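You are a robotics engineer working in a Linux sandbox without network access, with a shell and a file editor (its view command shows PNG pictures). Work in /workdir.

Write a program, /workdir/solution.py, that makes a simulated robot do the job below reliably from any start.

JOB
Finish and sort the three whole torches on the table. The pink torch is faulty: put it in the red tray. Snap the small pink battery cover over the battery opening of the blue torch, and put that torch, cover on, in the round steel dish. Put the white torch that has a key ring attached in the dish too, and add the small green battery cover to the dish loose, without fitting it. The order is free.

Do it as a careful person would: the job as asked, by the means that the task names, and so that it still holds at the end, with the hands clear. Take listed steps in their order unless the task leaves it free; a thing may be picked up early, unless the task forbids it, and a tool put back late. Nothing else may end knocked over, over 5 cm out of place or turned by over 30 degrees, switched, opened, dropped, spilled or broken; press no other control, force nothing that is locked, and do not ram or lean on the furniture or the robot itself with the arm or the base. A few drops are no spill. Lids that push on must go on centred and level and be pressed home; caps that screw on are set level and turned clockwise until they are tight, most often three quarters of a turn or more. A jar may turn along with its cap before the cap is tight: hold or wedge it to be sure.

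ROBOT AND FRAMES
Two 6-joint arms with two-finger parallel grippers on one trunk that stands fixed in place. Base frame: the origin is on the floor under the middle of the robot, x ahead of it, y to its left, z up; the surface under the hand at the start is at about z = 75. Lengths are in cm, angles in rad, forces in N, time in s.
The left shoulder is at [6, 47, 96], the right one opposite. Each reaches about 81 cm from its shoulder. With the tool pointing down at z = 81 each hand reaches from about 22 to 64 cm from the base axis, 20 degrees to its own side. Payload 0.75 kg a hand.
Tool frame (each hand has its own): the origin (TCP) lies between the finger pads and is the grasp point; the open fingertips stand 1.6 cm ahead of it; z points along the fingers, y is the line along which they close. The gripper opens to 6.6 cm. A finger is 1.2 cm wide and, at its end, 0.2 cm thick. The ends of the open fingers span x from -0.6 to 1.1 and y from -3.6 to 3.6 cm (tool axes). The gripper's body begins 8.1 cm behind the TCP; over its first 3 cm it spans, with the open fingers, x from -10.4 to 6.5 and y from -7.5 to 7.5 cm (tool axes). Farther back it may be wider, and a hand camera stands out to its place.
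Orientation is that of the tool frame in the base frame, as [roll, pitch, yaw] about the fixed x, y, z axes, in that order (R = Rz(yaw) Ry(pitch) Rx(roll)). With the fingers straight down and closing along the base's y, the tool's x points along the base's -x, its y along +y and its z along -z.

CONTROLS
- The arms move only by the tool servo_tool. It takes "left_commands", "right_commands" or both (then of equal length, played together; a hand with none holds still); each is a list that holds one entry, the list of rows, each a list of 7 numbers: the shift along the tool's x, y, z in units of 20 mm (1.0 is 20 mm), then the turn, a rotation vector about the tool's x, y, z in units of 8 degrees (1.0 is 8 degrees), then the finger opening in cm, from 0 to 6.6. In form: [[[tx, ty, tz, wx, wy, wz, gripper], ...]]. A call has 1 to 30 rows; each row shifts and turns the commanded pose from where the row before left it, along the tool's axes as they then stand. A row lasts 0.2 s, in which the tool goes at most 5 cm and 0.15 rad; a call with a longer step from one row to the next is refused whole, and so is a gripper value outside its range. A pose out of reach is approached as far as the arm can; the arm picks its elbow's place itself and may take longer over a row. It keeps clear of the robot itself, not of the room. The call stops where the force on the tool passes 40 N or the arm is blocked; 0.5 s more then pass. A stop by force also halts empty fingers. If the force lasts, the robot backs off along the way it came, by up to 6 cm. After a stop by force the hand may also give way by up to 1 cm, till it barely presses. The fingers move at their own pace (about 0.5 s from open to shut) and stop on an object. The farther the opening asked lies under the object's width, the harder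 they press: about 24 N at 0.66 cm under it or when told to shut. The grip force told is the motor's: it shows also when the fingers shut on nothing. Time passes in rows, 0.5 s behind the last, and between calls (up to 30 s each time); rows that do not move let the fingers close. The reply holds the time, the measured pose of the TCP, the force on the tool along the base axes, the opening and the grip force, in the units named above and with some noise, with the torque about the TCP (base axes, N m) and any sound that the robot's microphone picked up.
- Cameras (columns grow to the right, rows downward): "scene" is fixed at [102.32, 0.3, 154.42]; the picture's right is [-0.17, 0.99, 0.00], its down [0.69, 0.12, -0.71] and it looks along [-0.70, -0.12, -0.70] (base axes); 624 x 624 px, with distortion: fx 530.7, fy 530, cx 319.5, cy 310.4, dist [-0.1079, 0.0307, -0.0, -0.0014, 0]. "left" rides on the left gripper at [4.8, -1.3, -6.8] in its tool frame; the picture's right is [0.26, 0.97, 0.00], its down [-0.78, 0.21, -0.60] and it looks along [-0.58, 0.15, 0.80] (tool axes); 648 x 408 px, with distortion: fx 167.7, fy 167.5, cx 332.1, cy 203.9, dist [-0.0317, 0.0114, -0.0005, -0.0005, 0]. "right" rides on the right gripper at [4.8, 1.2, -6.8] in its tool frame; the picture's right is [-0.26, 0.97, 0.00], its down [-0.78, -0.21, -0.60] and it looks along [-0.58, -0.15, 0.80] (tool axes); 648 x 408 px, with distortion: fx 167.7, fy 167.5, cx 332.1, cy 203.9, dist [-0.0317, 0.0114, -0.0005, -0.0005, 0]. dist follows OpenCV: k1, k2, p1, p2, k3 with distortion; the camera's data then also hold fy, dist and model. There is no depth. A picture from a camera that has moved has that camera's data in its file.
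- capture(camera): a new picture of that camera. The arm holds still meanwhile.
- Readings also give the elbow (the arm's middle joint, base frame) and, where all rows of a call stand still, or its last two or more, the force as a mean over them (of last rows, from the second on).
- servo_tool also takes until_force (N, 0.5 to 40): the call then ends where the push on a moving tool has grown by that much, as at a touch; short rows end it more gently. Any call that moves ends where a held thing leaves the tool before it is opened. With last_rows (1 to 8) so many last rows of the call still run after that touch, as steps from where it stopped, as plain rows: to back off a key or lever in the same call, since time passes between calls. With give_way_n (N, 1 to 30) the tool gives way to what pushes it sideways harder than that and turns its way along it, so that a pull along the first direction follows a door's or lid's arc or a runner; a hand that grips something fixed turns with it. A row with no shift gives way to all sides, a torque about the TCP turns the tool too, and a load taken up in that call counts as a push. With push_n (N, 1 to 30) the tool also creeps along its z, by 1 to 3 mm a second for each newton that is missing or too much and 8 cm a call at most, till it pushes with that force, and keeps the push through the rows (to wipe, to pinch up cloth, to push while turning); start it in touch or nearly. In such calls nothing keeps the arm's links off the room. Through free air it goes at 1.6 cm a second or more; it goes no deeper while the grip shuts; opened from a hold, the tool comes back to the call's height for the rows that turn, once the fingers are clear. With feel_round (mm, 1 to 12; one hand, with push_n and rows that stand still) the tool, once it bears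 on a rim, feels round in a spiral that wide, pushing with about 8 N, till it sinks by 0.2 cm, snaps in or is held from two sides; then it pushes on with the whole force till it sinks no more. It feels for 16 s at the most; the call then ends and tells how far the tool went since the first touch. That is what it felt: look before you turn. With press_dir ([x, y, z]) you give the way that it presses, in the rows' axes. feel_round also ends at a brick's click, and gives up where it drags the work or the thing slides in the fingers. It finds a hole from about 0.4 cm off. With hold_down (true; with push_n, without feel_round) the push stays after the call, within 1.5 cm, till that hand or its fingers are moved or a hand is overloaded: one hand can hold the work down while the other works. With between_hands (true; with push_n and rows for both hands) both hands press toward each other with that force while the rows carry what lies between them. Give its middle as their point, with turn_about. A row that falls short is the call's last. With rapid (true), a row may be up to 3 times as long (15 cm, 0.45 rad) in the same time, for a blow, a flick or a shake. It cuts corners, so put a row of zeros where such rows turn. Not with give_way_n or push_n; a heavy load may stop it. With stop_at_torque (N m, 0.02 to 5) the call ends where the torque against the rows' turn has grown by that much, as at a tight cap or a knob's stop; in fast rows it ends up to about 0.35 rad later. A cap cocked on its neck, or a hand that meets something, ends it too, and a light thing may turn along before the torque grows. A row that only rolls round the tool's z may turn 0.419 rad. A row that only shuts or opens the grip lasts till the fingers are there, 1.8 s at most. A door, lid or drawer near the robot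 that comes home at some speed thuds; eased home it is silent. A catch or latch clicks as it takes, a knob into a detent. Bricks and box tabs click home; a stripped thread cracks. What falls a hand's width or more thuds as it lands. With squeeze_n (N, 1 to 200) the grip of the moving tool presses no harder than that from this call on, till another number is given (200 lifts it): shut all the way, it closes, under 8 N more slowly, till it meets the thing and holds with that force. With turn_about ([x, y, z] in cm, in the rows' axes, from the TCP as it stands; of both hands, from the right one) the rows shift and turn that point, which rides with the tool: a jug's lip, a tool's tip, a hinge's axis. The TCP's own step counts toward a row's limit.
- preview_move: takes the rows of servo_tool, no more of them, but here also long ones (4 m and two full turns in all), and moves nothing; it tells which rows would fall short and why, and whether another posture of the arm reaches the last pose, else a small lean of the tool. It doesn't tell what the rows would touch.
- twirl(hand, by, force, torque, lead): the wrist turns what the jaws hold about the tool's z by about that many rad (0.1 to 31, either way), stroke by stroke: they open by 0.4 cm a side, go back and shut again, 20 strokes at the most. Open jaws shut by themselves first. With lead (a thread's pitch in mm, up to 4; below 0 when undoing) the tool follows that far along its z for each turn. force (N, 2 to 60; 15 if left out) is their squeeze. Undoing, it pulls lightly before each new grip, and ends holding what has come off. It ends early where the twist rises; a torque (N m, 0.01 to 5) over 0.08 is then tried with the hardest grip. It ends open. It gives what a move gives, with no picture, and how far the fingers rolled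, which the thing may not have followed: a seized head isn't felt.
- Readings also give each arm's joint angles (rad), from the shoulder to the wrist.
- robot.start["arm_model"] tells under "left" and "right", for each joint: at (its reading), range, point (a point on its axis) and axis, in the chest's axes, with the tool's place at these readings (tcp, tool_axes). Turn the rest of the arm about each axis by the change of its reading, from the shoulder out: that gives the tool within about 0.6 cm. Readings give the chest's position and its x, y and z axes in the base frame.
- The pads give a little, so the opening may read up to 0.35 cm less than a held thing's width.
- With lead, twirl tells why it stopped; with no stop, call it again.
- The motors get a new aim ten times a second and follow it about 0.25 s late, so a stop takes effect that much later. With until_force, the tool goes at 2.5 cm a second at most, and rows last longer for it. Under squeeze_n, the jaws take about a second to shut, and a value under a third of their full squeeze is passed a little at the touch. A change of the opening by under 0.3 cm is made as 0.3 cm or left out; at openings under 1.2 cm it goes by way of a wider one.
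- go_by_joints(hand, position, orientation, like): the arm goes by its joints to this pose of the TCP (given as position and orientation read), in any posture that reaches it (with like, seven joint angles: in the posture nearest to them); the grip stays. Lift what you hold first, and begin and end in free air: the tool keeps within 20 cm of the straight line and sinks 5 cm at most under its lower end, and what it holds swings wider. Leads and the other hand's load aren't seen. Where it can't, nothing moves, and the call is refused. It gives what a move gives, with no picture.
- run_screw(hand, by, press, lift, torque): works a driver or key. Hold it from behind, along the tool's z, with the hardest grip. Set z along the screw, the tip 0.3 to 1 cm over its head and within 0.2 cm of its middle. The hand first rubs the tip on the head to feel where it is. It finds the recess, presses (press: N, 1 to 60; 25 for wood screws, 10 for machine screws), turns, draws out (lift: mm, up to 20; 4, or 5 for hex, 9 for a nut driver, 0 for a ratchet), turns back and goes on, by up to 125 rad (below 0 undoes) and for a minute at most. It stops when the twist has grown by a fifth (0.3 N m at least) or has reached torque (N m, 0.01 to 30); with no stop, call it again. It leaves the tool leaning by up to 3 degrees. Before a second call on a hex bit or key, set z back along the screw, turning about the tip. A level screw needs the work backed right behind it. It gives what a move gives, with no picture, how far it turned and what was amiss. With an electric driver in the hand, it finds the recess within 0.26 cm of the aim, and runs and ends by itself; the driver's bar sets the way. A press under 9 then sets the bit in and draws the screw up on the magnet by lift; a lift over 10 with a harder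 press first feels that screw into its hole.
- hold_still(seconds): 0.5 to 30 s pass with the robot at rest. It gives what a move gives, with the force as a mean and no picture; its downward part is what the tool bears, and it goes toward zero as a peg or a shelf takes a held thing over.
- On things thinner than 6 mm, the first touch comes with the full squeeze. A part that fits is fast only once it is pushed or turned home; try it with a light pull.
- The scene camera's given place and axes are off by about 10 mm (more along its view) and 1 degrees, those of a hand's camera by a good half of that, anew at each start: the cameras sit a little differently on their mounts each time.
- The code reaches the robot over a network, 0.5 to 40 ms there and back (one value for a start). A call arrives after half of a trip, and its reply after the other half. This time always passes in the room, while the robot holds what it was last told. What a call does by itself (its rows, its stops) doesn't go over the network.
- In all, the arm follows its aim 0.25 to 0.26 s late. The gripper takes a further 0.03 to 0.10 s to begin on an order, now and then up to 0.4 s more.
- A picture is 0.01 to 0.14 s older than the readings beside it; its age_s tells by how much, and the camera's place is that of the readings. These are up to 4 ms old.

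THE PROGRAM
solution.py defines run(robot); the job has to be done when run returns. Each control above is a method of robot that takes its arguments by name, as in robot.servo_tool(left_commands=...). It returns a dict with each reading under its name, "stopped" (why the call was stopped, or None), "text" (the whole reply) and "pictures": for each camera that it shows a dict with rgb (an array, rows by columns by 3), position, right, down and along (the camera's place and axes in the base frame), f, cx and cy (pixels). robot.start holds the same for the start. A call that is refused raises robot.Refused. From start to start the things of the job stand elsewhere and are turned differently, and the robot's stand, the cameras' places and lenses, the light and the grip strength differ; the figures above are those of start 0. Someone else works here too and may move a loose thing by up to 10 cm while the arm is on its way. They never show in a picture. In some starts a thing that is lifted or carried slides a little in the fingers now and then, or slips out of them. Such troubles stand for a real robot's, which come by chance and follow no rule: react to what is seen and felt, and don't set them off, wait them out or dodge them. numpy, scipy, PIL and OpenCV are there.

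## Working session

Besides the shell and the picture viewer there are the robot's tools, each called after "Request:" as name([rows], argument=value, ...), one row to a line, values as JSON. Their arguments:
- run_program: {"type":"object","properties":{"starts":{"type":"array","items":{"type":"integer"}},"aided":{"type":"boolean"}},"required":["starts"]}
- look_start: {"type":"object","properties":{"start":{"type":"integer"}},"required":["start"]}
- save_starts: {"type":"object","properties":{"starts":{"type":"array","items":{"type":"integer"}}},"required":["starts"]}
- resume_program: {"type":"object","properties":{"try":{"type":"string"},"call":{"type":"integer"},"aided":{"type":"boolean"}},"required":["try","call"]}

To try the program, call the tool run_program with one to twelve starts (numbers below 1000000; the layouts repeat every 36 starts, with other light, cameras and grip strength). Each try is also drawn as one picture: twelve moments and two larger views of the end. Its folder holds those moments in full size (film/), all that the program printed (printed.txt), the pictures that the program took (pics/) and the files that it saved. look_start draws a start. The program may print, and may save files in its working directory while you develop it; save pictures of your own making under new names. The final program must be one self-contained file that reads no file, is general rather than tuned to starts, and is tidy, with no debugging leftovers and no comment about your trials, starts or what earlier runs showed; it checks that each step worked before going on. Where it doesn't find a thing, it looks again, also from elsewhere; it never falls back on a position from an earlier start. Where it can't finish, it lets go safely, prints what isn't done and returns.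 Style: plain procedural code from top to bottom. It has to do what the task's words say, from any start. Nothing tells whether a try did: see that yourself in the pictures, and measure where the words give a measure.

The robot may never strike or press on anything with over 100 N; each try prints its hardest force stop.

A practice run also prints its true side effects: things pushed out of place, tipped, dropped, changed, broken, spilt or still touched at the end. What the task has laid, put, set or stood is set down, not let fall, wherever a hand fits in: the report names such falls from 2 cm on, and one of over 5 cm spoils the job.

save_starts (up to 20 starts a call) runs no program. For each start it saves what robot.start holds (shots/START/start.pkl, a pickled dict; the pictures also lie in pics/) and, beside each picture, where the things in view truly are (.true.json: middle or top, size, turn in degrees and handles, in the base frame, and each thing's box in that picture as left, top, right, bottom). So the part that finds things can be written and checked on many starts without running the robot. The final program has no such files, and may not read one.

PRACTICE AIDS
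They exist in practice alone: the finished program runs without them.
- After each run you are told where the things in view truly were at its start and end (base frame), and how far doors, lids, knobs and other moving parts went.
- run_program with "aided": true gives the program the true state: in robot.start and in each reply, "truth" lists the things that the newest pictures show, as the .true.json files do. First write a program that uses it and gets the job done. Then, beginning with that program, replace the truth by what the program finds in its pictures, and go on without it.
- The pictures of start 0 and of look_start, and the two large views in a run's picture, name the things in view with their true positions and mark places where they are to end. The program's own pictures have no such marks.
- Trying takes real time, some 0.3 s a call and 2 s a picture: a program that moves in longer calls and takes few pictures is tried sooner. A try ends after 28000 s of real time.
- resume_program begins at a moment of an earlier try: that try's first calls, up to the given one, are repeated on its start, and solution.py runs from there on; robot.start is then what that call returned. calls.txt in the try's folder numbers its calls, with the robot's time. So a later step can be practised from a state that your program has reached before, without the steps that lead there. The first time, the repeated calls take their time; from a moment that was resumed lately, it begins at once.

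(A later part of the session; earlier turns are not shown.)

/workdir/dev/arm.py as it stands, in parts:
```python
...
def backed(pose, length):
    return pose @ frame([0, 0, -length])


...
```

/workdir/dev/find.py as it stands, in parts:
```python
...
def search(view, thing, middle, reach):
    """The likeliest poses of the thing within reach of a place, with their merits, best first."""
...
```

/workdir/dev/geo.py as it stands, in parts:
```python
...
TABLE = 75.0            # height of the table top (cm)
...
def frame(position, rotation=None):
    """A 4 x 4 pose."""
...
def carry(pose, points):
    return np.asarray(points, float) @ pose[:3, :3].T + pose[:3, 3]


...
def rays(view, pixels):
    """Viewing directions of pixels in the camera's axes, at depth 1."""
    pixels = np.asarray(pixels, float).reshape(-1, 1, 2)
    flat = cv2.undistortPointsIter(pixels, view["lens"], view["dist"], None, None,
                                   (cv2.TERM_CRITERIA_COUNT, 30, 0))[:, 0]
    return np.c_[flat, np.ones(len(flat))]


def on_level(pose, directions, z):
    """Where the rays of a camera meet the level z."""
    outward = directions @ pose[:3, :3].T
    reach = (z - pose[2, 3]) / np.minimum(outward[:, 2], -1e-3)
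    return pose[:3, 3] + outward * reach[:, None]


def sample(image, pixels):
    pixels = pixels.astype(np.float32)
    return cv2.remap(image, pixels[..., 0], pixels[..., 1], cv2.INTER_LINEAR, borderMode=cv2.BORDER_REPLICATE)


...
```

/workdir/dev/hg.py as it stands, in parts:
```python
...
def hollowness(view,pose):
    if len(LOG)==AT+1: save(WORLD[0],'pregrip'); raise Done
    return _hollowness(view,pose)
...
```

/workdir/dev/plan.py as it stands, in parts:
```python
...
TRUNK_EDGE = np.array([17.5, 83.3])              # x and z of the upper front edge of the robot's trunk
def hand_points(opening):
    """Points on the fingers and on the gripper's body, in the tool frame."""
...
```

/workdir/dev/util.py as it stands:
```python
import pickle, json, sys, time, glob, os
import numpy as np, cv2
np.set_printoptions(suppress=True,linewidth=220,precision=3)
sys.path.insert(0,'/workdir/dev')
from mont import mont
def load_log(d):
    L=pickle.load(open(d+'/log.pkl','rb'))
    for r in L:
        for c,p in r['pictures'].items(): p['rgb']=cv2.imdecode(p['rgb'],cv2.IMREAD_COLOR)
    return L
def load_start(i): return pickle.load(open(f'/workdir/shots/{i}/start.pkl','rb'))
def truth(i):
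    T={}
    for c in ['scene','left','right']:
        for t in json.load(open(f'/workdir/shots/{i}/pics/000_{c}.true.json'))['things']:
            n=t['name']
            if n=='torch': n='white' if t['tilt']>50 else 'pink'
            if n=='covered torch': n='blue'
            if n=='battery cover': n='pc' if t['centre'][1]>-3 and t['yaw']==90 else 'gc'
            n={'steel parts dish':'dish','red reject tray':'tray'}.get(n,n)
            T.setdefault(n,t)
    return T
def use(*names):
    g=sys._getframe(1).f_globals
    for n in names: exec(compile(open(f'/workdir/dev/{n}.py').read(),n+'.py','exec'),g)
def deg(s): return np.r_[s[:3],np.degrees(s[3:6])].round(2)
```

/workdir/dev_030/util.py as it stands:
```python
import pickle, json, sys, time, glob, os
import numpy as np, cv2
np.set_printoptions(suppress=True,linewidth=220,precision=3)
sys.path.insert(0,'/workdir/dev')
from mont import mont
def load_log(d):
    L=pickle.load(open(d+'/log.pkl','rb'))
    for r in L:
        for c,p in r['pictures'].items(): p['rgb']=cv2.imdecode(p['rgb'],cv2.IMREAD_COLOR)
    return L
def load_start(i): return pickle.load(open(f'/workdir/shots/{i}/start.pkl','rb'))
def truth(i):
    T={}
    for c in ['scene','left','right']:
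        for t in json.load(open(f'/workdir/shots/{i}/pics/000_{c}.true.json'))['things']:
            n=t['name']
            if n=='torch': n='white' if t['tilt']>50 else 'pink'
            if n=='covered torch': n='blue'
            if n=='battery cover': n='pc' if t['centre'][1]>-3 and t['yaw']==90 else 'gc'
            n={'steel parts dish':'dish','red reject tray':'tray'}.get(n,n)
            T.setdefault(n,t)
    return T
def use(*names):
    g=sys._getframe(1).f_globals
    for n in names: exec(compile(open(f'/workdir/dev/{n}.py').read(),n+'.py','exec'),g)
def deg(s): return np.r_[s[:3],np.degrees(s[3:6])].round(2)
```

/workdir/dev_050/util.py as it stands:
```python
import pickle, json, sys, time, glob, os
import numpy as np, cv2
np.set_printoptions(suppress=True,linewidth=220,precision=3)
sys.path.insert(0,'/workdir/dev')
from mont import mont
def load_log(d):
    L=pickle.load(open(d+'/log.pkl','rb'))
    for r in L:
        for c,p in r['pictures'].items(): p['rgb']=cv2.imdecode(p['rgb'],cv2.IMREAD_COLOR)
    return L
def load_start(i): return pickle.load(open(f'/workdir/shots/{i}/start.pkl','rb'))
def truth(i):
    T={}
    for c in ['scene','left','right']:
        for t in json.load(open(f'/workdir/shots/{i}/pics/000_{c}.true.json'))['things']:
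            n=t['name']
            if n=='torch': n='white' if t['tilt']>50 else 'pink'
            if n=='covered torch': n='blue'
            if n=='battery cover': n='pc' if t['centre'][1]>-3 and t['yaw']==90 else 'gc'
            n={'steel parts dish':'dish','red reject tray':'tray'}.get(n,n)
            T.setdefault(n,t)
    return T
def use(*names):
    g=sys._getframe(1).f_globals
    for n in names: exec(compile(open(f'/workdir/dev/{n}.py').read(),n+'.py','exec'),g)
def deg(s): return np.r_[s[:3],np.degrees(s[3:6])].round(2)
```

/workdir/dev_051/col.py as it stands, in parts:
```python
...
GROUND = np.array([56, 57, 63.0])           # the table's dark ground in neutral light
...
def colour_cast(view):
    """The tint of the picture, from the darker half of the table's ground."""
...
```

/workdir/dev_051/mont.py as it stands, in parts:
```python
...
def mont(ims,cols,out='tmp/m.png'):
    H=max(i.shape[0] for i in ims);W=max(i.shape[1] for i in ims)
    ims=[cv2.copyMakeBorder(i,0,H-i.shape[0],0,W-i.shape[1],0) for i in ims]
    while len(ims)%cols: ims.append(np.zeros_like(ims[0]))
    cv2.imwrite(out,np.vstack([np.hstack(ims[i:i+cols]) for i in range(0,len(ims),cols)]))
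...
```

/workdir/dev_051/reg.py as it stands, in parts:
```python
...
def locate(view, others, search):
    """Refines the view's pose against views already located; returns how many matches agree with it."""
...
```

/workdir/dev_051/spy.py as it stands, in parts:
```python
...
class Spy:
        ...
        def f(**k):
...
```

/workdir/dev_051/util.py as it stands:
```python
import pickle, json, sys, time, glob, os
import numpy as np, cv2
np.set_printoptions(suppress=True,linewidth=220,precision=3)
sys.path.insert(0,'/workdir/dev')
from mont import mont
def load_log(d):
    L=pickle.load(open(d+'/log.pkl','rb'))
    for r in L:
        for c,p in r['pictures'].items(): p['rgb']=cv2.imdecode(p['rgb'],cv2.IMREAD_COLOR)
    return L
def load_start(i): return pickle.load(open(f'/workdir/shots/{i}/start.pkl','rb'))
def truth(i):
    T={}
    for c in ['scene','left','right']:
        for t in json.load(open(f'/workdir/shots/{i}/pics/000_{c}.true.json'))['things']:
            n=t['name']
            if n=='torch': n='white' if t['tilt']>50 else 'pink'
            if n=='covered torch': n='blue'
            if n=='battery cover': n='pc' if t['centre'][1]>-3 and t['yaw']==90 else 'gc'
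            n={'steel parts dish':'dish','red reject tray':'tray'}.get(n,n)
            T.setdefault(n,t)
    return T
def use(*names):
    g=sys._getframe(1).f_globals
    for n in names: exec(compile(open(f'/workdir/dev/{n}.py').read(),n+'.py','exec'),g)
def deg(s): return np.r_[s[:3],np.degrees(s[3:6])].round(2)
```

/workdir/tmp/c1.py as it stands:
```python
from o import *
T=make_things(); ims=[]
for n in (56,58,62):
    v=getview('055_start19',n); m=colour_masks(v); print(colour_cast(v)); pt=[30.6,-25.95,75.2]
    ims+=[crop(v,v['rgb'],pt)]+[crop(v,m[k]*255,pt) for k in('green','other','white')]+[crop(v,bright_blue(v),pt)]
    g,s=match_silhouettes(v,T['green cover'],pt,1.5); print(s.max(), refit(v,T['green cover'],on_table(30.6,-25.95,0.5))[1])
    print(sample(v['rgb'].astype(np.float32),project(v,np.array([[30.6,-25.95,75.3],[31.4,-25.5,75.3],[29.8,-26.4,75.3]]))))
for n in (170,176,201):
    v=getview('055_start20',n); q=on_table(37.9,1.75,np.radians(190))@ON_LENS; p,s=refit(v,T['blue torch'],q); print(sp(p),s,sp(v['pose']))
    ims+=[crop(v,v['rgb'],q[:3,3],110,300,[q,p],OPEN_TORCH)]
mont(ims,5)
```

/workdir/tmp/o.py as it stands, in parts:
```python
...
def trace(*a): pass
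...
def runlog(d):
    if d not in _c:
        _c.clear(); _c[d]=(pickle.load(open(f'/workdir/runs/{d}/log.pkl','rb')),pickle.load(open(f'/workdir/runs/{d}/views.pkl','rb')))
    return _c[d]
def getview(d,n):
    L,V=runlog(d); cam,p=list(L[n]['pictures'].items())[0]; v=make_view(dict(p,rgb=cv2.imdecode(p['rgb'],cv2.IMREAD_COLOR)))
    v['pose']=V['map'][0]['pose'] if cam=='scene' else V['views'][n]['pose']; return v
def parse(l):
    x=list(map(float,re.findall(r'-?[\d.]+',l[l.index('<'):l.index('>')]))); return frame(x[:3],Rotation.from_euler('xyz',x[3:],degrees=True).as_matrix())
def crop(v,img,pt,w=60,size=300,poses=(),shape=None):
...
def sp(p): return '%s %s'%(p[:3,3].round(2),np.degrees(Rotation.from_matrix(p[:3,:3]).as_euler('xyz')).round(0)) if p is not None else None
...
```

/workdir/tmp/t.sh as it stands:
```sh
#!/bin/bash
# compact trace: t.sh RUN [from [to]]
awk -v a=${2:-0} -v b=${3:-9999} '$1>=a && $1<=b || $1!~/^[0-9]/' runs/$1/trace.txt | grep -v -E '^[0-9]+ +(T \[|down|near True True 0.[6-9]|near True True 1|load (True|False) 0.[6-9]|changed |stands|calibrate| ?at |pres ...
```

View /workdir/tmp/m.png

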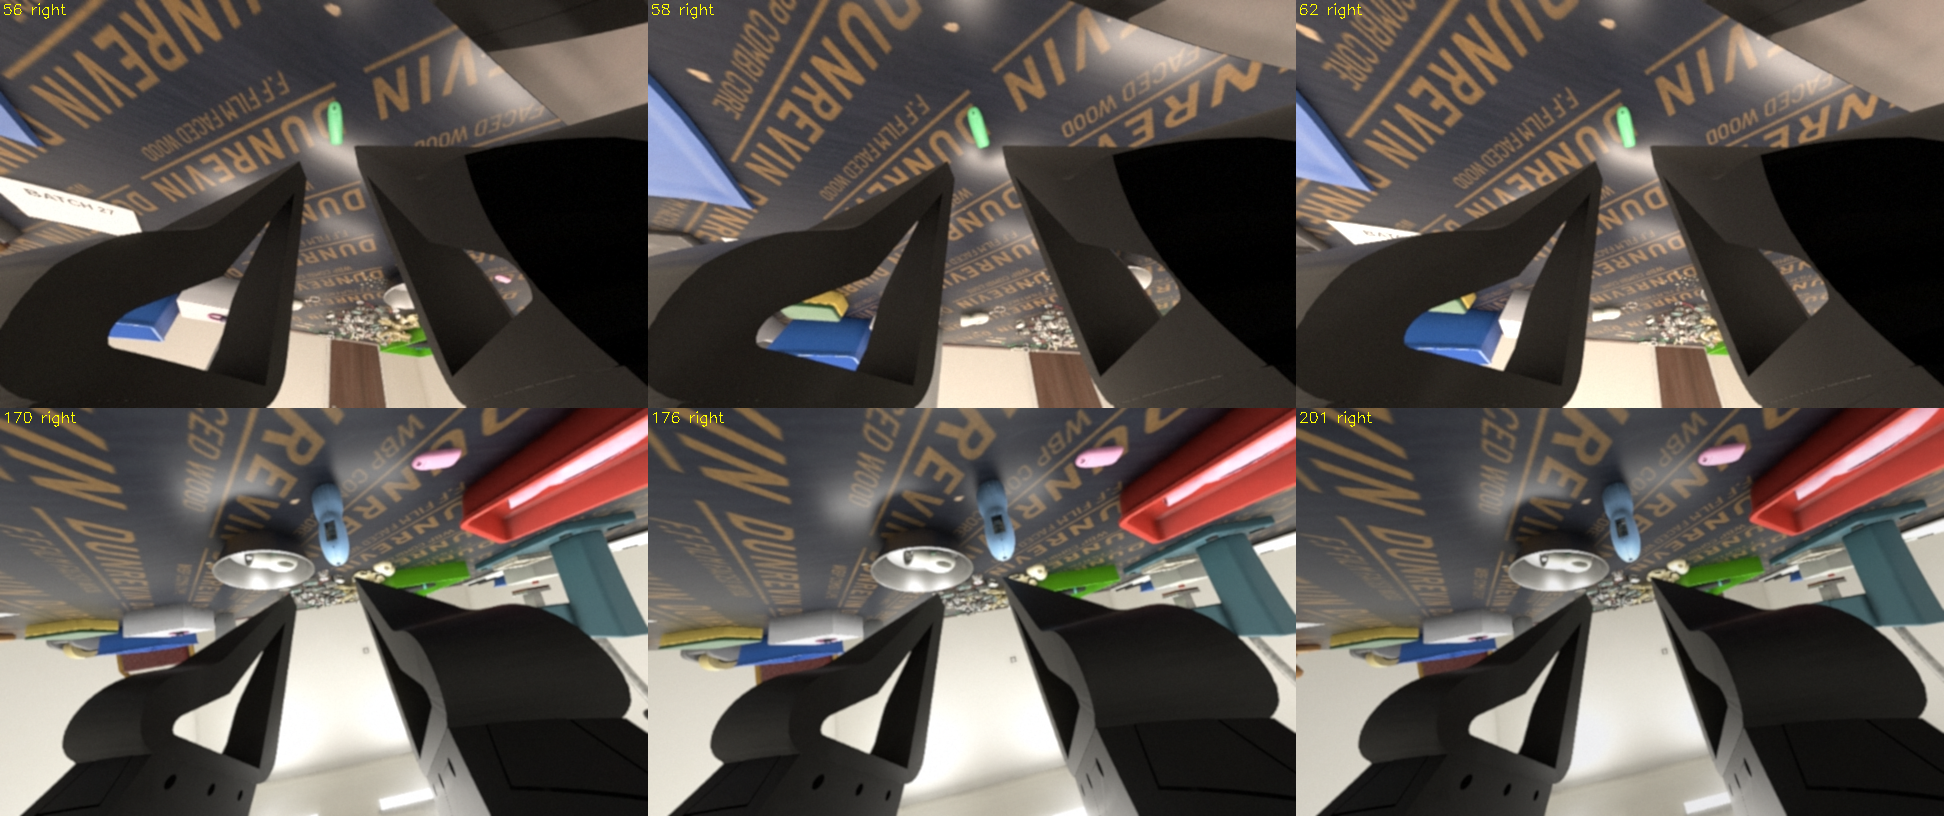

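```bash
cd /workdir; python tmp/c1.py
```

```text
[1.096 1.007 0.897]
0.85702163 0.6666666666666666
[[[178.848 247.031 186.539]]

 [[199.332 254.125 199.02 ]]

 [[145.    227.75  158.75 ]]]
[1.191 1.053 0.757]
0.0 0.8992248062015504
[[[169.812 255.    185.494]]

 [[187.598 255.    196.66 ]]

 [[154.887 243.16  169.535]]]
[1.181 1.016 0.802]
0.05439109 0.7751937984496124
[[[181.714 255.    196.384]]

 [[203.84  255.    210.336]]

 [[169.188 254.93  185.289]]]
[39.17  2.49 78.15] [ 88.  89. -72.] 0.22285714285714286 [22.3   2.04 87.34] [99. -9. 92.]
[38.95  1.72 78.15] [  37.   90. -124.] 0.096045197740113 [22.99  0.19 87.87] [101. -10.  92.]
[37.94  1.74 78.16] [ 90.  90. -77.] 0.9888268156424581 [24.39  0.06 87.71] [ 99. -11.  91.]
```

View /workdir/tmp/m.png

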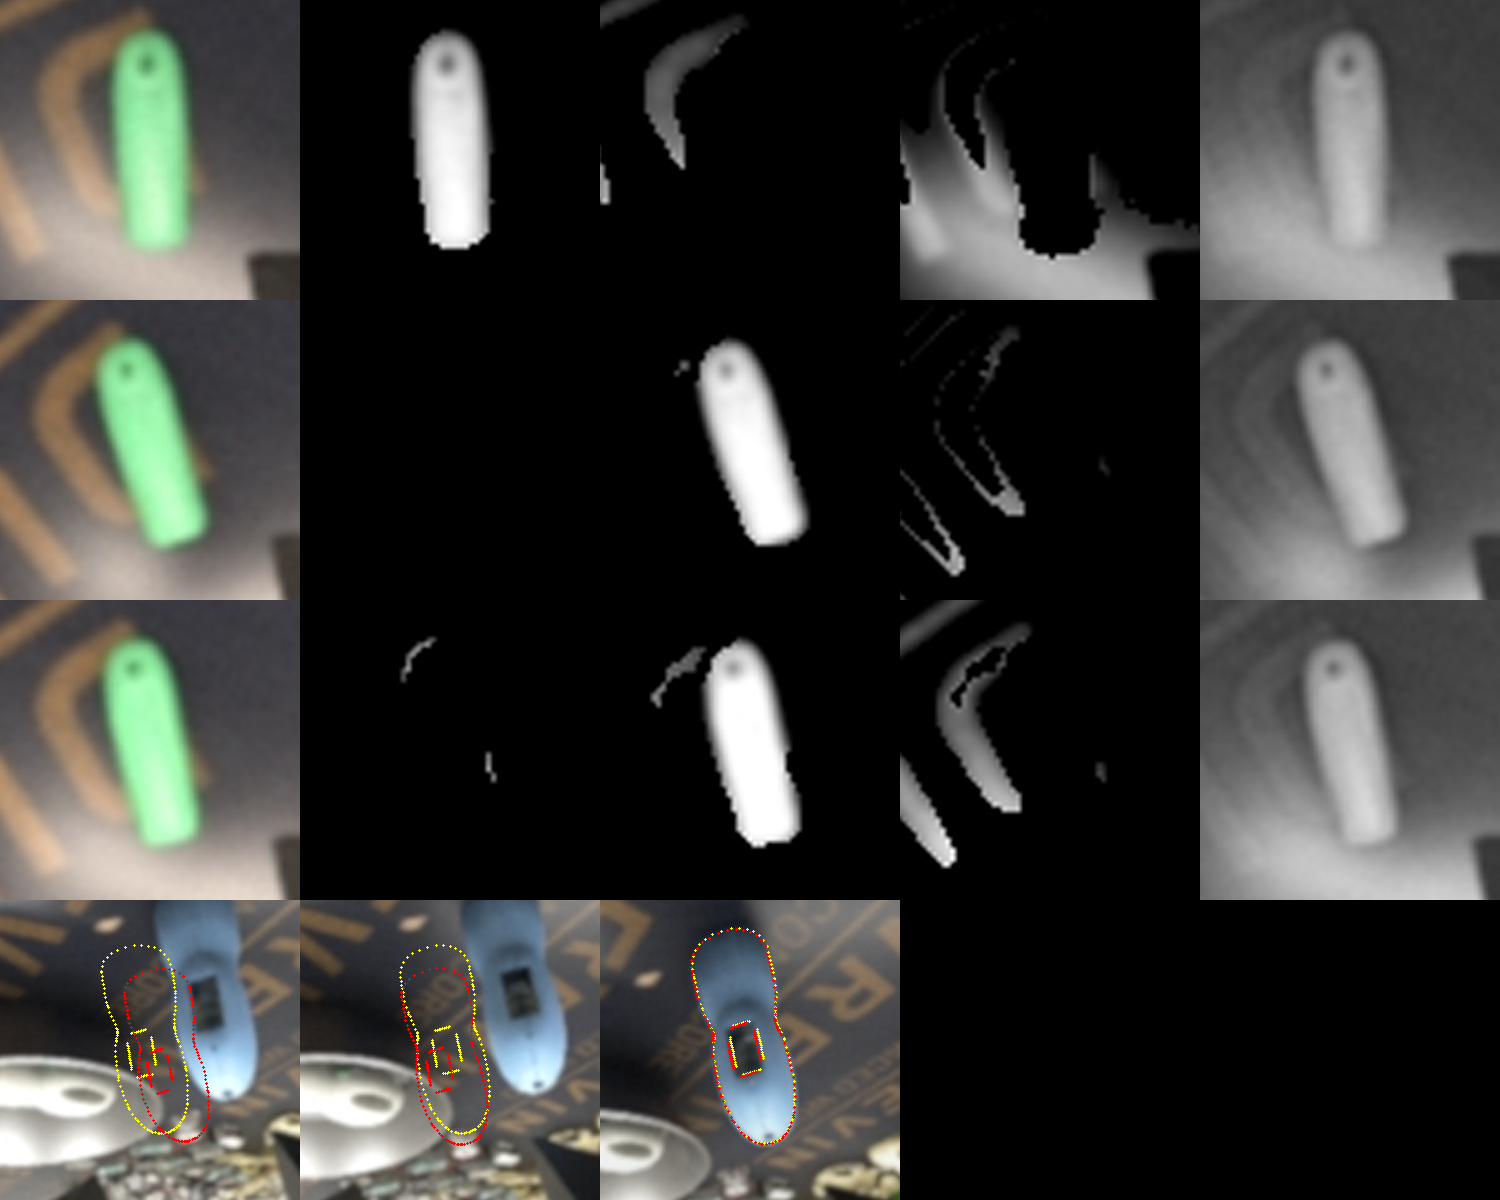

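```bash
cd /workdir; cat > tmp/c2.py <<'EOF'
from o import *
d='055_start20'; L,V=runlog(d); M=V['map']
for n in (170,176,201):
    v=getview(d,n); got=v['pose']; cam,p=list(L[n]['pictures'].items())[0]
    g=v['given']; print(n,'given',sp(g),'got',sp(got))
    mount=V['views'][n]['mount']
    nearest=sorted(M[1:],key=lambda o:np.linalg.norm(o['pose'][:2,3]-got[:2,3]))[:1]
    for st,name in((got,'got'),(g,'given')):
        for s in(1.5,4.0):
            v['pose']=st; k=locate(v,M[:1]+nearest,s); print('   ',name,s,k,sp(v['pose']))
print([sp(m['pose']) for m in M])
EOF
python tmp/c2.py; cat dev/geo.py
```

```text
170 given [22.91  0.2  87.23] [ 98. -11.  97.] got [22.3   2.04 87.34] [99. -9. 92.]
    got 1.5 23 [21.89  2.27 86.75] [96. -8. 92.]
    got 4.0 141 [24.55 -0.09 86.98] [98. -9. 92.]
    given 1.5 29 [21.61  2.8  86.98] [96. -7. 91.]
    given 4.0 141 [24.55 -0.09 86.98] [98. -9. 92.]
176 given [23.69 -1.74 88.05] [101. -12.  98.] got [22.99  0.19 87.87] [101. -10.  92.]
    got 1.5 36 [22.98  0.19 87.88] [101. -10.  92.]
    got 4.0 147 [25.25 -2.   87.8 ] [101. -10.  92.]
    given 1.5 22 [22.63  0.41 87.53] [99. -9. 93.]
    given 4.0 147 [25.25 -2.   87.8 ] [101. -10.  92.]
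201 given [22.76  0.34 87.95] [ 99. -13.  96.] got [24.39  0.06 87.71] [ 99. -11.  91.]
    got 1.5 130 [24.39  0.07 87.71] [ 99. -11.  91.]
    got 4.0 130 [24.39  0.07 87.71] [ 99. -11.  91.]
    given 1.5 24 [21.78  2.39 87.66] [ 98. -10.  92.]
    given 4.0 129 [24.39  0.06 87.71] [ 99. -11.  91.]
['[100.8  -34.2  142.17] [-132.   -0.   61.]', '[ 42.02  16.52 101.12] [140.  -4.  73.]', '[27.81  8.6  97.56] [140.  -2.  71.]', '[ 27.96  30.64 101.63] [140.  -1.  71.]', '[ 41.27 -16.81 101.96] [147.   1. 101.]', '[27.69 -9.26 98.58] [146.   2. 102.]', '[ 27.18 -30.65 102.37] [146.  -1. 102.]']
from itertools import product

import cv2
import numpy as np
from scipy.interpolate import PchipInterpolator
from scipy.ndimage import gaussian_filter1d
from scipy.optimize import least_squares
from scipy.spatial import cKDTree
from scipy.spatial.transform import Rotation

TABLE = 75.0            # height of the table top (cm)


# ---------------------------------------------------------------- poses and cameras

def frame(position, rotation=None):
    """A 4 x 4 pose."""
    pose = np.eye(4)
    pose[:3, 3] = position
    if rotation is not None:
        pose[:3, :3] = rotation
    return pose


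def turn(vector):
    return Rotation.from_rotvec(vector).as_matrix()


def nudged(pose, step):
    """The pose shifted by step[:3] and turned in place by step[3:], both in the outer axes."""
    return frame(pose[:3, 3] + step[:3], turn(step[3:6]) @ pose[:3, :3])


def gap(start, end):
    """The step that takes one pose to the other (see nudged)."""
    spin = Rotation.from_matrix(end[:3, :3] @ start[:3, :3].T).as_rotvec()
    return np.r_[end[:3, 3] - start[:3, 3], spin]


def distance(pose, other):
    """How far apart two poses are, seen from above."""
    return np.linalg.norm(pose[:2, 3] - other[:2, 3])


def carry(pose, points):
    return np.asarray(points, float) @ pose[:3, :3].T + pose[:3, 3]


def inv(pose):
    return frame(-pose[:3, :3].T @ pose[:3, 3], pose[:3, :3].T)


def make_view(picture):
    """A picture with its lens and the pose that the robot gives for its camera."""
    axes = np.column_stack([picture["right"], picture["down"], picture["along"]])
    pose = frame(picture["position"], Rotation.from_matrix(axes).as_matrix())
    lens = np.array([[picture["f"], 0, picture["cx"]],
                     [0, picture.get("fy", picture["f"]), picture["cy"]], [0, 0, 1]], float)
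    return {"rgb": np.ascontiguousarray(picture["rgb"]), "lens": lens, "given": pose, "pose": pose.copy(),
            "dist": np.array(picture.get("dist", np.zeros(5)), float)}


def project(view, points, pose=None):
    """Pixels of points; those behind the camera land far outside the picture."""
    local = carry(inv(view["pose"] if pose is None else pose), points)
    depth = np.maximum(local[..., 2], 1e-3)
    x, y = np.clip(local[..., 0] / depth, -4, 4), np.clip(local[..., 1] / depth, -4, 4)
    k1, k2, p1, p2, k3 = view["dist"]
    r2 = x * x + y * y
    radial = 1 + r2 * (k1 + r2 * (k2 + r2 * k3))
    u = x * radial + 2 * p1 * x * y + p2 * (r2 + 2 * x * x)
    v = y * radial + p1 * (r2 + 2 * y * y) + 2 * p2 * x * y
    lens = view["lens"]
    return np.stack([lens[0, 0] * u + lens[0, 2], lens[1, 1] * v + lens[1, 2]], -1)


def rays(view, pixels):
    """Viewing directions of pixels in the camera's axes, at depth 1."""
    pixels = np.asarray(pixels, float).reshape(-1, 1, 2)
    flat = cv2.undistortPointsIter(pixels, view["lens"], view["dist"], None, None,
                                   (cv2.TERM_CRITERIA_COUNT, 30, 0))[:, 0]
    return np.c_[flat, np.ones(len(flat))]


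def on_level(pose, directions, z):
    """Where the rays of a camera meet the level z."""
    outward = directions @ pose[:3, :3].T
    reach = (z - pose[2, 3]) / np.minimum(outward[:, 2], -1e-3)
    return pose[:3, 3] + outward * reach[:, None]


def sample(image, pixels):
    pixels = pixels.astype(np.float32)
    return cv2.remap(image, pixels[..., 0], pixels[..., 1], cv2.INTER_LINEAR, borderMode=cv2.BORDER_REPLICATE)


def inside(view, pixels, margin=2):
    height, width = view["rgb"].shape[:2]
    return ((pixels[..., 0] > margin) & (pixels[..., 0] < width - 1 - margin)
            & (pixels[..., 1] > margin) & (pixels[..., 1] < height - 1 - margin))


def level_grid(corner, shape, cell, z):
    """Points of a grid on the level z: rows go along x, columns along y."""
    x, y = np.meshgrid(corner[0] + cell * np.arange(shape[0]), corner[1] + cell * np.arange(shape[1]), indexing="ij")
    return np.stack([x, y, np.full_like(x, z)], -1)
```

```bash
cd /workdir; W=150 tmp/t.sh 055_start11 180 | head -50; echo; tmp/t.sh 055_start20 376 | grep -v near| head -70
```

```text
233 !! heard: snap
237 put in blue torch <[ 49.41 -29.08  79.36] [179. -21.  30.]>
251   sight white torch 0.57 <[ 48.45 -25.98  76.2 ] [-97.  -0.  23.]>
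251   sight blue torch 0.69 <[42.74 39.16 76.5 ] [-0.  7.  3.]> 0.56 [69.12 42.56]
251 SORTED blue torch True False
251 reach blue torch 100.0 7.0
253 !! stopped in row 10 (left hand): the force on the tool passed its limit at 46 N 
256   sight blue torch 0.68 <[42.74 39.16 76.5 ] [-0.  7.  3.]> 0.55 [69.12 42.56]
256 SORTED blue torch False False
256 reach blue torch 100.0 7.1
259 confirm blue torch 0 True None
262   sight blue torch 0.69 <[42.74 39.16 76.5 ] [-0.  7.  3.]> 0.56 [69.11 42.56]
262 SORTED blue torch False False
262 reach blue torch 100.0 7.0
265 confirm blue torch 0 True None
268   sight blue torch 0.69 <[42.74 39.16 76.5 ] [-0.  7.  3.]> 0.56 [69.11 42.56]
268 SORTED blue torch False False
269   sight blue torch 0.68 <[42.74 39.16 76.5 ] [-0.  7.  3.]>
274   sight blue torch 0.58 <[69.79 17.18 76.5 ] [-0.  7. 87.]>
288   sight blue torch 0.69 <[42.74 39.16 76.5 ] [-0.  7.  3.]> 0.55 [69.12 42.55]
288 SORTED blue torch False False
288 reach blue torch 100.0 7.0
291 confirm blue torch 0 True None
294   sight blue torch 0.69 <[42.74 39.16 76.5 ] [-0.  7.  3.]> 0.56 [69.12 42.56]
294 SORTED blue torch False False
294 real time 556

377 reach pink cover 100.0 1.9
380 confirm pink cover 0.75 True <[40.54  1.01 75.01] [ 0.  0. 48.]>
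380 pick left pink cover (180, -24, 0, -0.2) 1.27
386  hollow 0.271
391  shut 1.06 1.27 [ 0.06 -0.   -0.05  0.    0.   -0.  ]
391 set down pink cover <[28.  6. 75.] [  0.   0. -15.]>
393  load True 0.4 [-0.08  0.07  0.13  0.   -0.1   0.  ]
397  load True 0.38 [-0.08  0.07  0.12  0.   -0.1   0.  ]
404 reach pink cover 0.6 0.3
404 reach pink cover 100.0 0.3
406 confirm pink cover 0.74 True <[28.04  6.19 75.01] [  0.  -1. -15.]>
406 pick left pink cover (180, 0, 0, -0.2) 1.27
412  hollow 0.305
417  shut 1.1 1.27 [ 0.07  0.   -0.09 -0.    0.5   0.  ]
417 set down pink cover None
425   sight pink cover 0.89 <[27.43  6.1  75.  ] [ -0.   1. 166.]>
425 reach pink cover 100.0 0.3
428 confirm pink cover 0.74 True <[27.83  5.9  75.01] [  0.  -1. -12.]>
428 pick left pink cover (180, 0, 0, -0.2) 1.27
434  hollow 0.365
439  shut 1.08 1.27 [-0.02  0.   -0.16 -0.   -0.1  -0.  ]
439 set down pink cover None
447   sight dish 0.82 <[45.79 -5.67 75.  ] [0. 1. 7.]>
447   sight white torch 0.62 <[43.21 -3.66 76.2 ] [ -97.   -0. -125.]>
447   sight blue torch 0.82 <[32.08 -1.9  78.15] [ -6.  89. 175.]> 0.62 [29.92 -0.91]
447   sight pink cover 0.9 <[27.47  6.23 75.  ] [ -0.   2. 169.]>
447 SORTED blue torch False False
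447 reach pink cover 100.0 0.3
450 confirm pink cover 0.74 True <[27.89  6.02 75.01] [ -0.   1. 166.]>
450 pick left pink cover (0, 0, 0, -0.2) 1.27
456  hollow 0.268
460  shut 1.1 1.27 [ 0.03 -0.   -0.19 -0.   -0.   -0.  ]
460 set down pink cover None
468   sight pink cover 0.91 <[27.52  6.4  75.  ] [ -0.   2. 167.]>
468 reach pink cover 100.0 0.3
471 confirm pink cover 0.75 True <[27.94  6.29 75.01] [  0.  -1. -16.]>
471 pick left pink cover (180, 0, 0, -0.2) 1.27
477  hollow 0.288
482  shut 1.08 1.27 [ 0.12  0.   -0.13 -0.    0.3   0.  ]
482 set down pink cover None
490   sight pink cover 0.88 <[27.38  6.45 75.  ] [ -0.   1. 167.]>
490 reach pink cover 100.0 0.3
493 confirm pink cover 0.74 True <[27.85  6.21 75.01] [ -0.   1. 165.]>
493 pick left pink cover (0, 0, 0, -0.2) 1.27
499  hollow 0.307
504  shut 1.08 1.27 [-0.06  0.   -0.2   0.   -0.1   0.  ]
504 set down pink cover None
512   sight blue torch 0.82 <[32.09 -1.9  78.15] [ -5.  89. 176.]> 0.61 [30.1 -1.1]
512   sight pink cover 0.9 <[27.5   6.41 75.  ] [ -0.   1. 165.]>
512 SORTED blue torch False False
512 real time 977
```

```bash
cd /workdir; tmp/t.sh 055_start21 342 | grep -v near| head -90
```

```text
342  shut 2.18 2.36 [-0.01 -0.    0.03  0.   -0.   -0.  ]
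342 set down blue torch <[38.    0.   78.15] [165.  90.   0.]>
345  load True 0.38 [-0.18  0.01  0.18  3.   -3.2   0.  ]
349  load True 0.35 [-0.16  0.02  0.19  2.9  -3.7   0.  ]
357   sight blue torch 0.8 <[38.01  0.23 78.15] [ -13.   89. -174.]>
357 SORTED blue torch False False
357 reach pink cover 5.1 0.2
360 confirm pink cover 0.94 True <[35.12  9.59 74.99] [ 0. -1. 90.]>
360 pick left pink cover (0, 0, 0, -0.2) 1.27
366  hollow 0.02
371  shut 1.09 1.27 [ 0.04 -0.    0.02  0.    0.1  -0.  ]
371 set down pink cover <[32.  8. 75.] [ 0.  0. 90.]>
382 reach pink cover 0.8 0.1
387 confirm blue torch 0.98 True <[38.16  0.22 78.17] [  14.   89. -151.]>
387 pick right blue torch (0, 40, 0, -1.1) 2.36
396  shut 2.18 2.36 [-0.01 -0.    0.01  0.   -0.1   0.  ]
397  window 0.67659104
409 confirm pink cover 0.94 True <[32.28  8.04 74.99] [-0. -0. 88.]>
409 pick left pink cover (180, -24, 0, -0.2) 1.27
415  hollow 0.0
420  shut 1.06 1.27 [-0.22  0.    0.02 -0.   -0.3   0.  ]
422 STATE ahead
426  cover 0.43 [-0.1  -0.37  1.25 -0.4  -0.3   0.5 ] [ 0.15 -0.1   1.25 -0.4  -0.3  -1.2 ]
438 lost pink cover 0.26
443   sight pink cover 0.94 <[33.78 -0.13 75.  ] [ -1.   0. -94.]>
443 set down blue torch <[30.   -8.   78.15] [30. 90.  0.]>
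459   sight blue torch 0.85 <[29.86 -7.81 78.15] [-125.   90. -154.]> 0.57 [50.94 43.38]
459   sight pink cover 0.93 <[33.79 -0.14 75.  ] [ -1.   0. -94.]>
459 SORTED blue torch False False
459 reach pink cover 100.0 0.4
462 confirm pink cover 0.92 True <[33.99 -0.41 75.  ] [  0.   1. -98.]>
462 pick left pink cover (180, 12, 0, -0.2) 1.27
468  hollow 0.341
472  shut 0.35 1.27 [ 0.16 -0.   -0.09  0.    0.4   0.  ]
477   sight blue torch 0.86 <[29.86 -7.8  78.15] [-133.   90. -161.]>
477   sight pink cover 0.91 <[33.93 -0.04 75.  ] [  0.  -0. -96.]>
477 SORTED blue torch False False
477 reach pink cover 100.0 0.4
480 confirm pink cover 0.92 True <[34.17 -0.28 75.01] [  0.  -1. -95.]>
480 pick left pink cover (180, 12, 0, -0.2) 1.27
486  hollow 0.374
491  shut 0.35 1.27 [-0.18 -0.    0.02  0.   -0.3   0.  ]
496   sight pink cover 0.94 <[34.97 -0.16 75.  ] [  1.  -0. -88.]>
496 reach pink cover 100.0 0.4
499 confirm pink cover 0.93 True <[35.21 -0.38 75.02] [  0.  -2. -87.]>
499 pick left pink cover (180, 12, 0, -0.2) 1.27
505  hollow 0.4
510  shut 1.06 1.27 [ 0.12 -0.   -0.05  0.    0.4   0.  ]
510 set down pink cover None
518   sight pink cover 0.94 <[35.17 -0.2  75.  ] [ -1.   1. -84.]>
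518 reach pink cover 100.0 0.5
521 confirm pink cover 0.93 True <[35.42 -0.45 75.  ] [  0.   1. -87.]>
521 pick left pink cover (180, 12, 0, -0.2) 1.27
527  hollow 0.258
532  shut 1.09 1.27 [ 0.01 -0.   -0.14 -0.    0.2   0.  ]
532 set down pink cover None
540   sight blue torch 0.85 <[29.86 -7.81 78.15] [-131.   90. -159.]>
540   sight pink cover 0.94 <[35.28 -0.12 75.  ] [ -1.   1. -85.]>
540 SORTED blue torch False False
540 real time 984
```

```bash
cd /workdir; cat > tmp/c3.py <<'EOF'
from o import *
ims=[]; res=[]
for d in sorted(glob.glob('runs/05[1-5]_*')):
    d=d[5:]
    try: lines=open(f'runs/{d}/trace.txt').read().split('\n'); runlog(d)
    except Exception: continue
    last=None
    for l in lines:
        w=l.split()
        if len(w)>3 and w[1]=='confirm': last=(int(w[0]),parse(l),w[2]) if w[3]=='cover' and '<' in l else None
        if len(w)>2 and w[1]=='hollow' and last:
            v=getview(d,last[0]); h=hollowness(v,last[1]); res.append((float(w[2])>0.05,h))
            if float(w[2])>0.05 and h<0.2 or float(w[2])<=0.05 and h>0.015: print(d,last[0],last[2],w[2],round(h,3)); ims.append(crop(v,v['rgb'],last[1][:3,3],60,200))
r=np.array(res); print(np.sort(r[r[:,0]==1,1]),np.sort(r[r[:,0]==0,1]))
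if ims: mont(ims[:32],8)
EOF
python tmp/c3.py
```

```text
052_start9 612 pink 0.16 0.047
053_start32 158 pink 0.097 0.0
053_start9 198 pink 0.228 0.092
053_start9 217 pink 0.226 0.121
053_start9 236 pink 0.234 0.119
053_start9 292 pink 0.269 0.048
053_start9 338 pink 0.286 0.089
053_start9 361 pink 0.211 0.031
053_start9 421 pink 0.201 0.038
053_start9 470 pink 0.217 0.068
053_start9 494 pink 0.19 0.002
055_start16 408 pink 0.314 0.153
055_start19 251 pink 0.263 0.039
055_start19 294 pink 0.322 0.126
055_start19 314 pink 0.318 0.092
055_start19 333 pink 0.281 0.067
055_start19 380 pink 0.33 0.109
055_start19 400 pink 0.299 0.065
055_start19 420 pink 0.334 0.082
055_start19 440 pink 0.316 0.067
055_start19 460 pink 0.306 0.097
055_start19 480 pink 0.311 0.118
055_start19 500 pink 0.294 0.111
055_start19 518 pink 0.307 0.132
055_start20 312 green 0.215 0.052
055_start20 380 pink 0.271 0.108
055_start20 406 pink 0.305 0.09
055_start20 428 pink 0.365 0.107
055_start20 450 pink 0.268 0.076
055_start20 471 pink 0.288 0.059
055_start20 493 pink 0.307 0.056
055_start21 480 pink 0.374 0.199
[0.    0.002 0.031 0.038 0.039 0.047 0.048 0.052 0.056 0.059 0.065 0.067 0.067 0.068 0.076 0.082 0.089 0.09  0.092 0.092 0.097 0.107 0.108 0.109 0.111 0.118 0.119 0.121 0.126 0.132 0.153 0.199 0.246 0.254 0.265] [0.    0.    0.    0.    0.    0.    0.    0.    0.    0.    0.    0.    0.    0.    0.    0.    0.    0.    0.    0.    0.    0.    0.    0.    0.    0.    0.    0.    0.    0.    0.    0.    0.    0.    0.    0.
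 0.    0.    0.    0.    0.    0.    0.    0.    0.    0.    0.    0.    0.    0.    0.    0.    0.    0.001 0.001 0.001 0.001 0.001 0.001 0.001 0.002 0.002 0.002 0.003 0.004 0.006]
```

View /workdir/tmp/m.png

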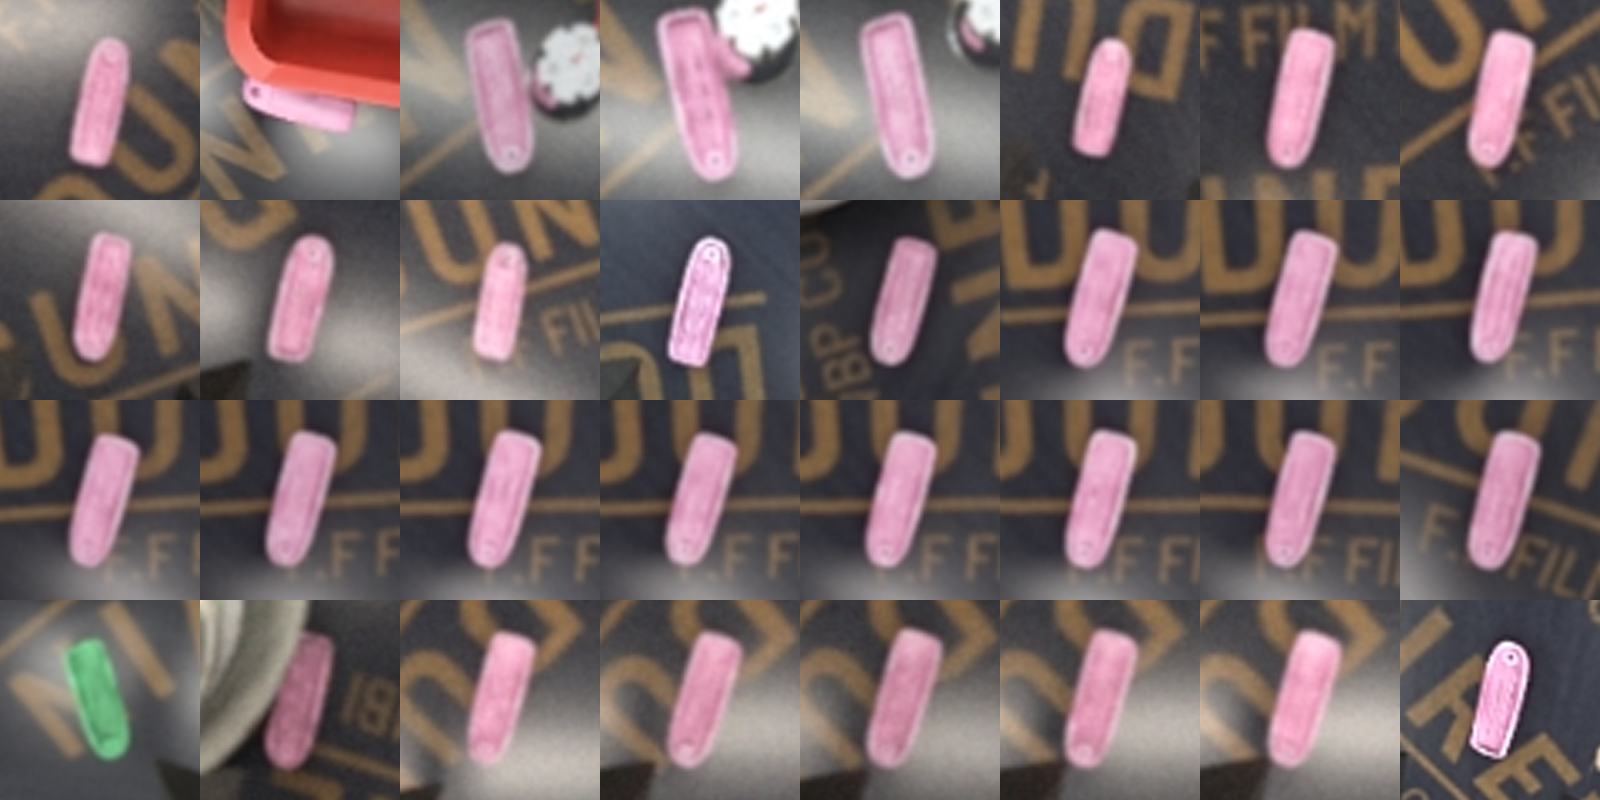

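```bash
cd /workdir; cat > tmp/c4.py <<'EOF'
from o import *
# where the guard struck: commanded pose sequence vs. my model
for d in sorted(glob.glob('runs/05[0-5]_*')):
    d=d[5:]
    try: L,V=runlog(d)
    except Exception: continue
    for n,r in enumerate(L):
        if "robot's body" in r.get('text',''):
            m=re.search(r"(left|right) hand out of reach.*?row (\d+) \(.*?short by ([\d.]+)",r['text']); s=m.group(1)
            p=frame(r[s+'_position'],Rotation.from_euler('xyz',r[s+'_orientation']).as_matrix())
            pts=hand_points(3.7); o=[]
            for b in (0,2,4,6,8):
                body=carry(backed(p,b),pts); dd=np.linalg.norm(np.maximum(body[:,::2]-TRUNK_EDGE,0),axis=1); o.append(round(dd.min(),1))
            if n%3==0: print(d,n,m.groups(),sp(p),o,pts[dd.argmin()])
EOF
python tmp/c4.py; cat > tmp/c5.py <<'EOF'
from o import *
def cast2(view):
    h,w=view['rgb'].shape[:2]; px=np.stack(np.meshgrid(np.arange(4,w-4,4),np.arange(4,h-4 if h==w else 140,4)),-1).reshape(-1,2).astype(float)
    pt=on_level(view['pose'],rays(view,px),TABLE); ok=(pt[:,0]>20)&(pt[:,0]<70)&(abs(pt[:,1])<45)
    if ok.sum()<100: return np.ones(3)
    seen=sample(cv2.blur(view['rgb'].astype(np.float32),(3,3)),px[ok][None])[0]
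    c=(seen[:,2]-seen[:,0])/(seen.sum(1)+30); lo,hi=np.quantile(c,[0.7,0.92]); k=np.median(seen[(c>=lo)&(c<=hi)],axis=0)/GROUND; return k/k.mean()
for d in ('055_start19','055_start20','055_start16','055_start21','055_start13'):
    L,V=runlog(d)
    for cam in('left','right'):
        ns=[n for n in V['views'] if cam in L[n]['pictures']][:25]; vs=[getview(d,n) for n in ns]
        for f in(colour_cast,cast2):
            c=np.array([f(v) for v in vs]); r=c[:,0]/c[:,2]; print(d,cam,f.__name__[:5],np.median(c,0).round(2),np.sort(r).round(2)[[0,1,2,len(r)//2,-3,-2,-1]])
    print('  map',[ (lambda c:round(c[0]/c[2],2))(colour_cast(dict(m))) for m in V['map']])
EOF
python tmp/c5.py
```

```text
055_start13 153 ('right', '2', '1.1') [ 26.69 -15.91  81.48] [178.  40. 160.] [np.float64(0.1), np.float64(1.6), np.float64(3.1), np.float64(4.1), np.float64(4.6)] [ 0.806 -2.86  -0.2  ]
055_start13 162 ('right', '2', '1.4') [ 26.56 -16.12  81.54] [178.  40. 160.] [np.float64(0.2), np.float64(1.7), np.float64(3.3), np.float64(4.2), np.float64(4.7)] [ 0.806 -2.86  -0.2  ]
055_start13 171 ('right', '1', '0.4') [ 26.12 -16.39  81.54] [179.  40. 160.] [np.float64(0.3), np.float64(1.8), np.float64(3.4), np.float64(4.0), np.float64(4.5)] [ 0.704 -2.59   0.4  ]
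055_start21 129 ('left', '2', '1.1') [27.28  0.8  81.87] [-180.   44.  164.] [np.float64(0.0), np.float64(1.2), np.float64(2.7), np.float64(4.1), np.float64(4.9)] [ 0.806 -2.86  -0.2  ]
055_start21 138 ('left', '2', '0.9') [27.19  1.   81.61] [-179.   42.  164.] [np.float64(0.0), np.float64(1.4), np.float64(2.9), np.float64(4.3), np.float64(4.9)] [ 0.806 -2.86  -0.2  ]
055_start19 left colou [1.03 1.   0.98] [0.99 1.01 1.02 1.05 1.16 1.2  1.22]
055_start19 left cast2 [0.99 0.99 1.02] [0.93 0.94 0.94 0.98 1.   1.   1.03]
055_start19 right colou [1.08 1.01 0.93] [1.05 1.05 1.06 1.16 1.36 1.47 1.57]
055_start19 right cast2 [1.04 0.99 0.96] [1.05 1.05 1.06 1.08 1.11 1.11 1.12]
  map [np.float64(1.01), np.float64(1.03), np.float64(1.06), np.float64(1.1), np.float64(1.15), np.float64(1.19), np.float64(1.22)]
055_start20 left colou [1.05 1.01 0.94] [1.04 1.07 1.08 1.12 1.24 1.52 1.61]
055_start20 left cast2 [1.02 1.   0.98] [0.99 1.   1.01 1.04 1.06 1.09 1.1 ]
055_start20 right colou [1.03 1.01 0.95] [0.97 1.02 1.02 1.09 1.19 1.2  1.21]
055_start20 right cast2 [0.99 1.   1.01] [0.95 0.96 0.96 0.98 1.03 1.04 1.04]
  map [np.float64(0.98), np.float64(1.11), np.float64(1.16), np.float64(1.17), np.float64(1.04), np.float64(1.06), np.float64(1.08)]
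055_start16 left colou [0.96 1.01 1.03] [0.89 0.91 0.92 0.93 1.05 1.09 1.09]
055_start16 left cast2 [0.93 1.   1.07] [0.84 0.85 0.86 0.87 0.89 0.91 0.93]
055_start16 right colou [1.01 1.01 0.99] [0.91 0.91 0.92 1.01 1.1  1.12 1.13]
055_start16 right cast2 [0.98 0.99 1.03] [0.9  0.92 0.92 0.95 0.97 0.97 0.97]
  map [np.float64(0.99), np.float64(0.92), np.float64(0.95), np.float64(1.02), np.float64(0.98), np.float64(1.01), np.float64(1.02)]
055_start21 left colou [1.03 1.02 0.95] [1.01 1.01 1.01 1.1  1.11 1.16 1.17]
055_start21 left cast2 [0.98 0.99 1.03] [0.91 0.92 0.93 0.95 0.98 0.98 0.98]
055_start21 right colou [1.04 1.01 0.95] [0.96 0.97 0.99 1.08 1.18 1.19 1.19]
055_start21 right cast2 [0.99 0.99 1.01] [0.93 0.95 0.95 0.98 1.01 1.02 1.02]
  map [np.float64(0.97), np.float64(0.97), np.float64(1.01), np.float64(1.05), np.float64(1.01), np.float64(1.03), np.float64(1.06)]
055_start13 left colou [1.05 1.02 0.93] [1.1  1.11 1.11 1.13 1.16 1.27 1.3 ]
055_start13 left cast2 [0.99 1.   1.01] [0.94 0.94 0.94 0.98 0.99 1.02 1.02]
055_start13 right colou [0.97 1.04 0.99] [0.89 0.9  0.9  0.97 0.99 0.99 1.02]
055_start13 right cast2 [0.93 1.02 1.05] [0.77 0.78 0.81 0.88 0.9  0.9  0.91]
  map [np.float64(1.03), np.float64(1.04), np.float64(1.08), np.float64(1.1), np.float64(0.9), np.float64(0.91), np.float64(0.93)]
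```

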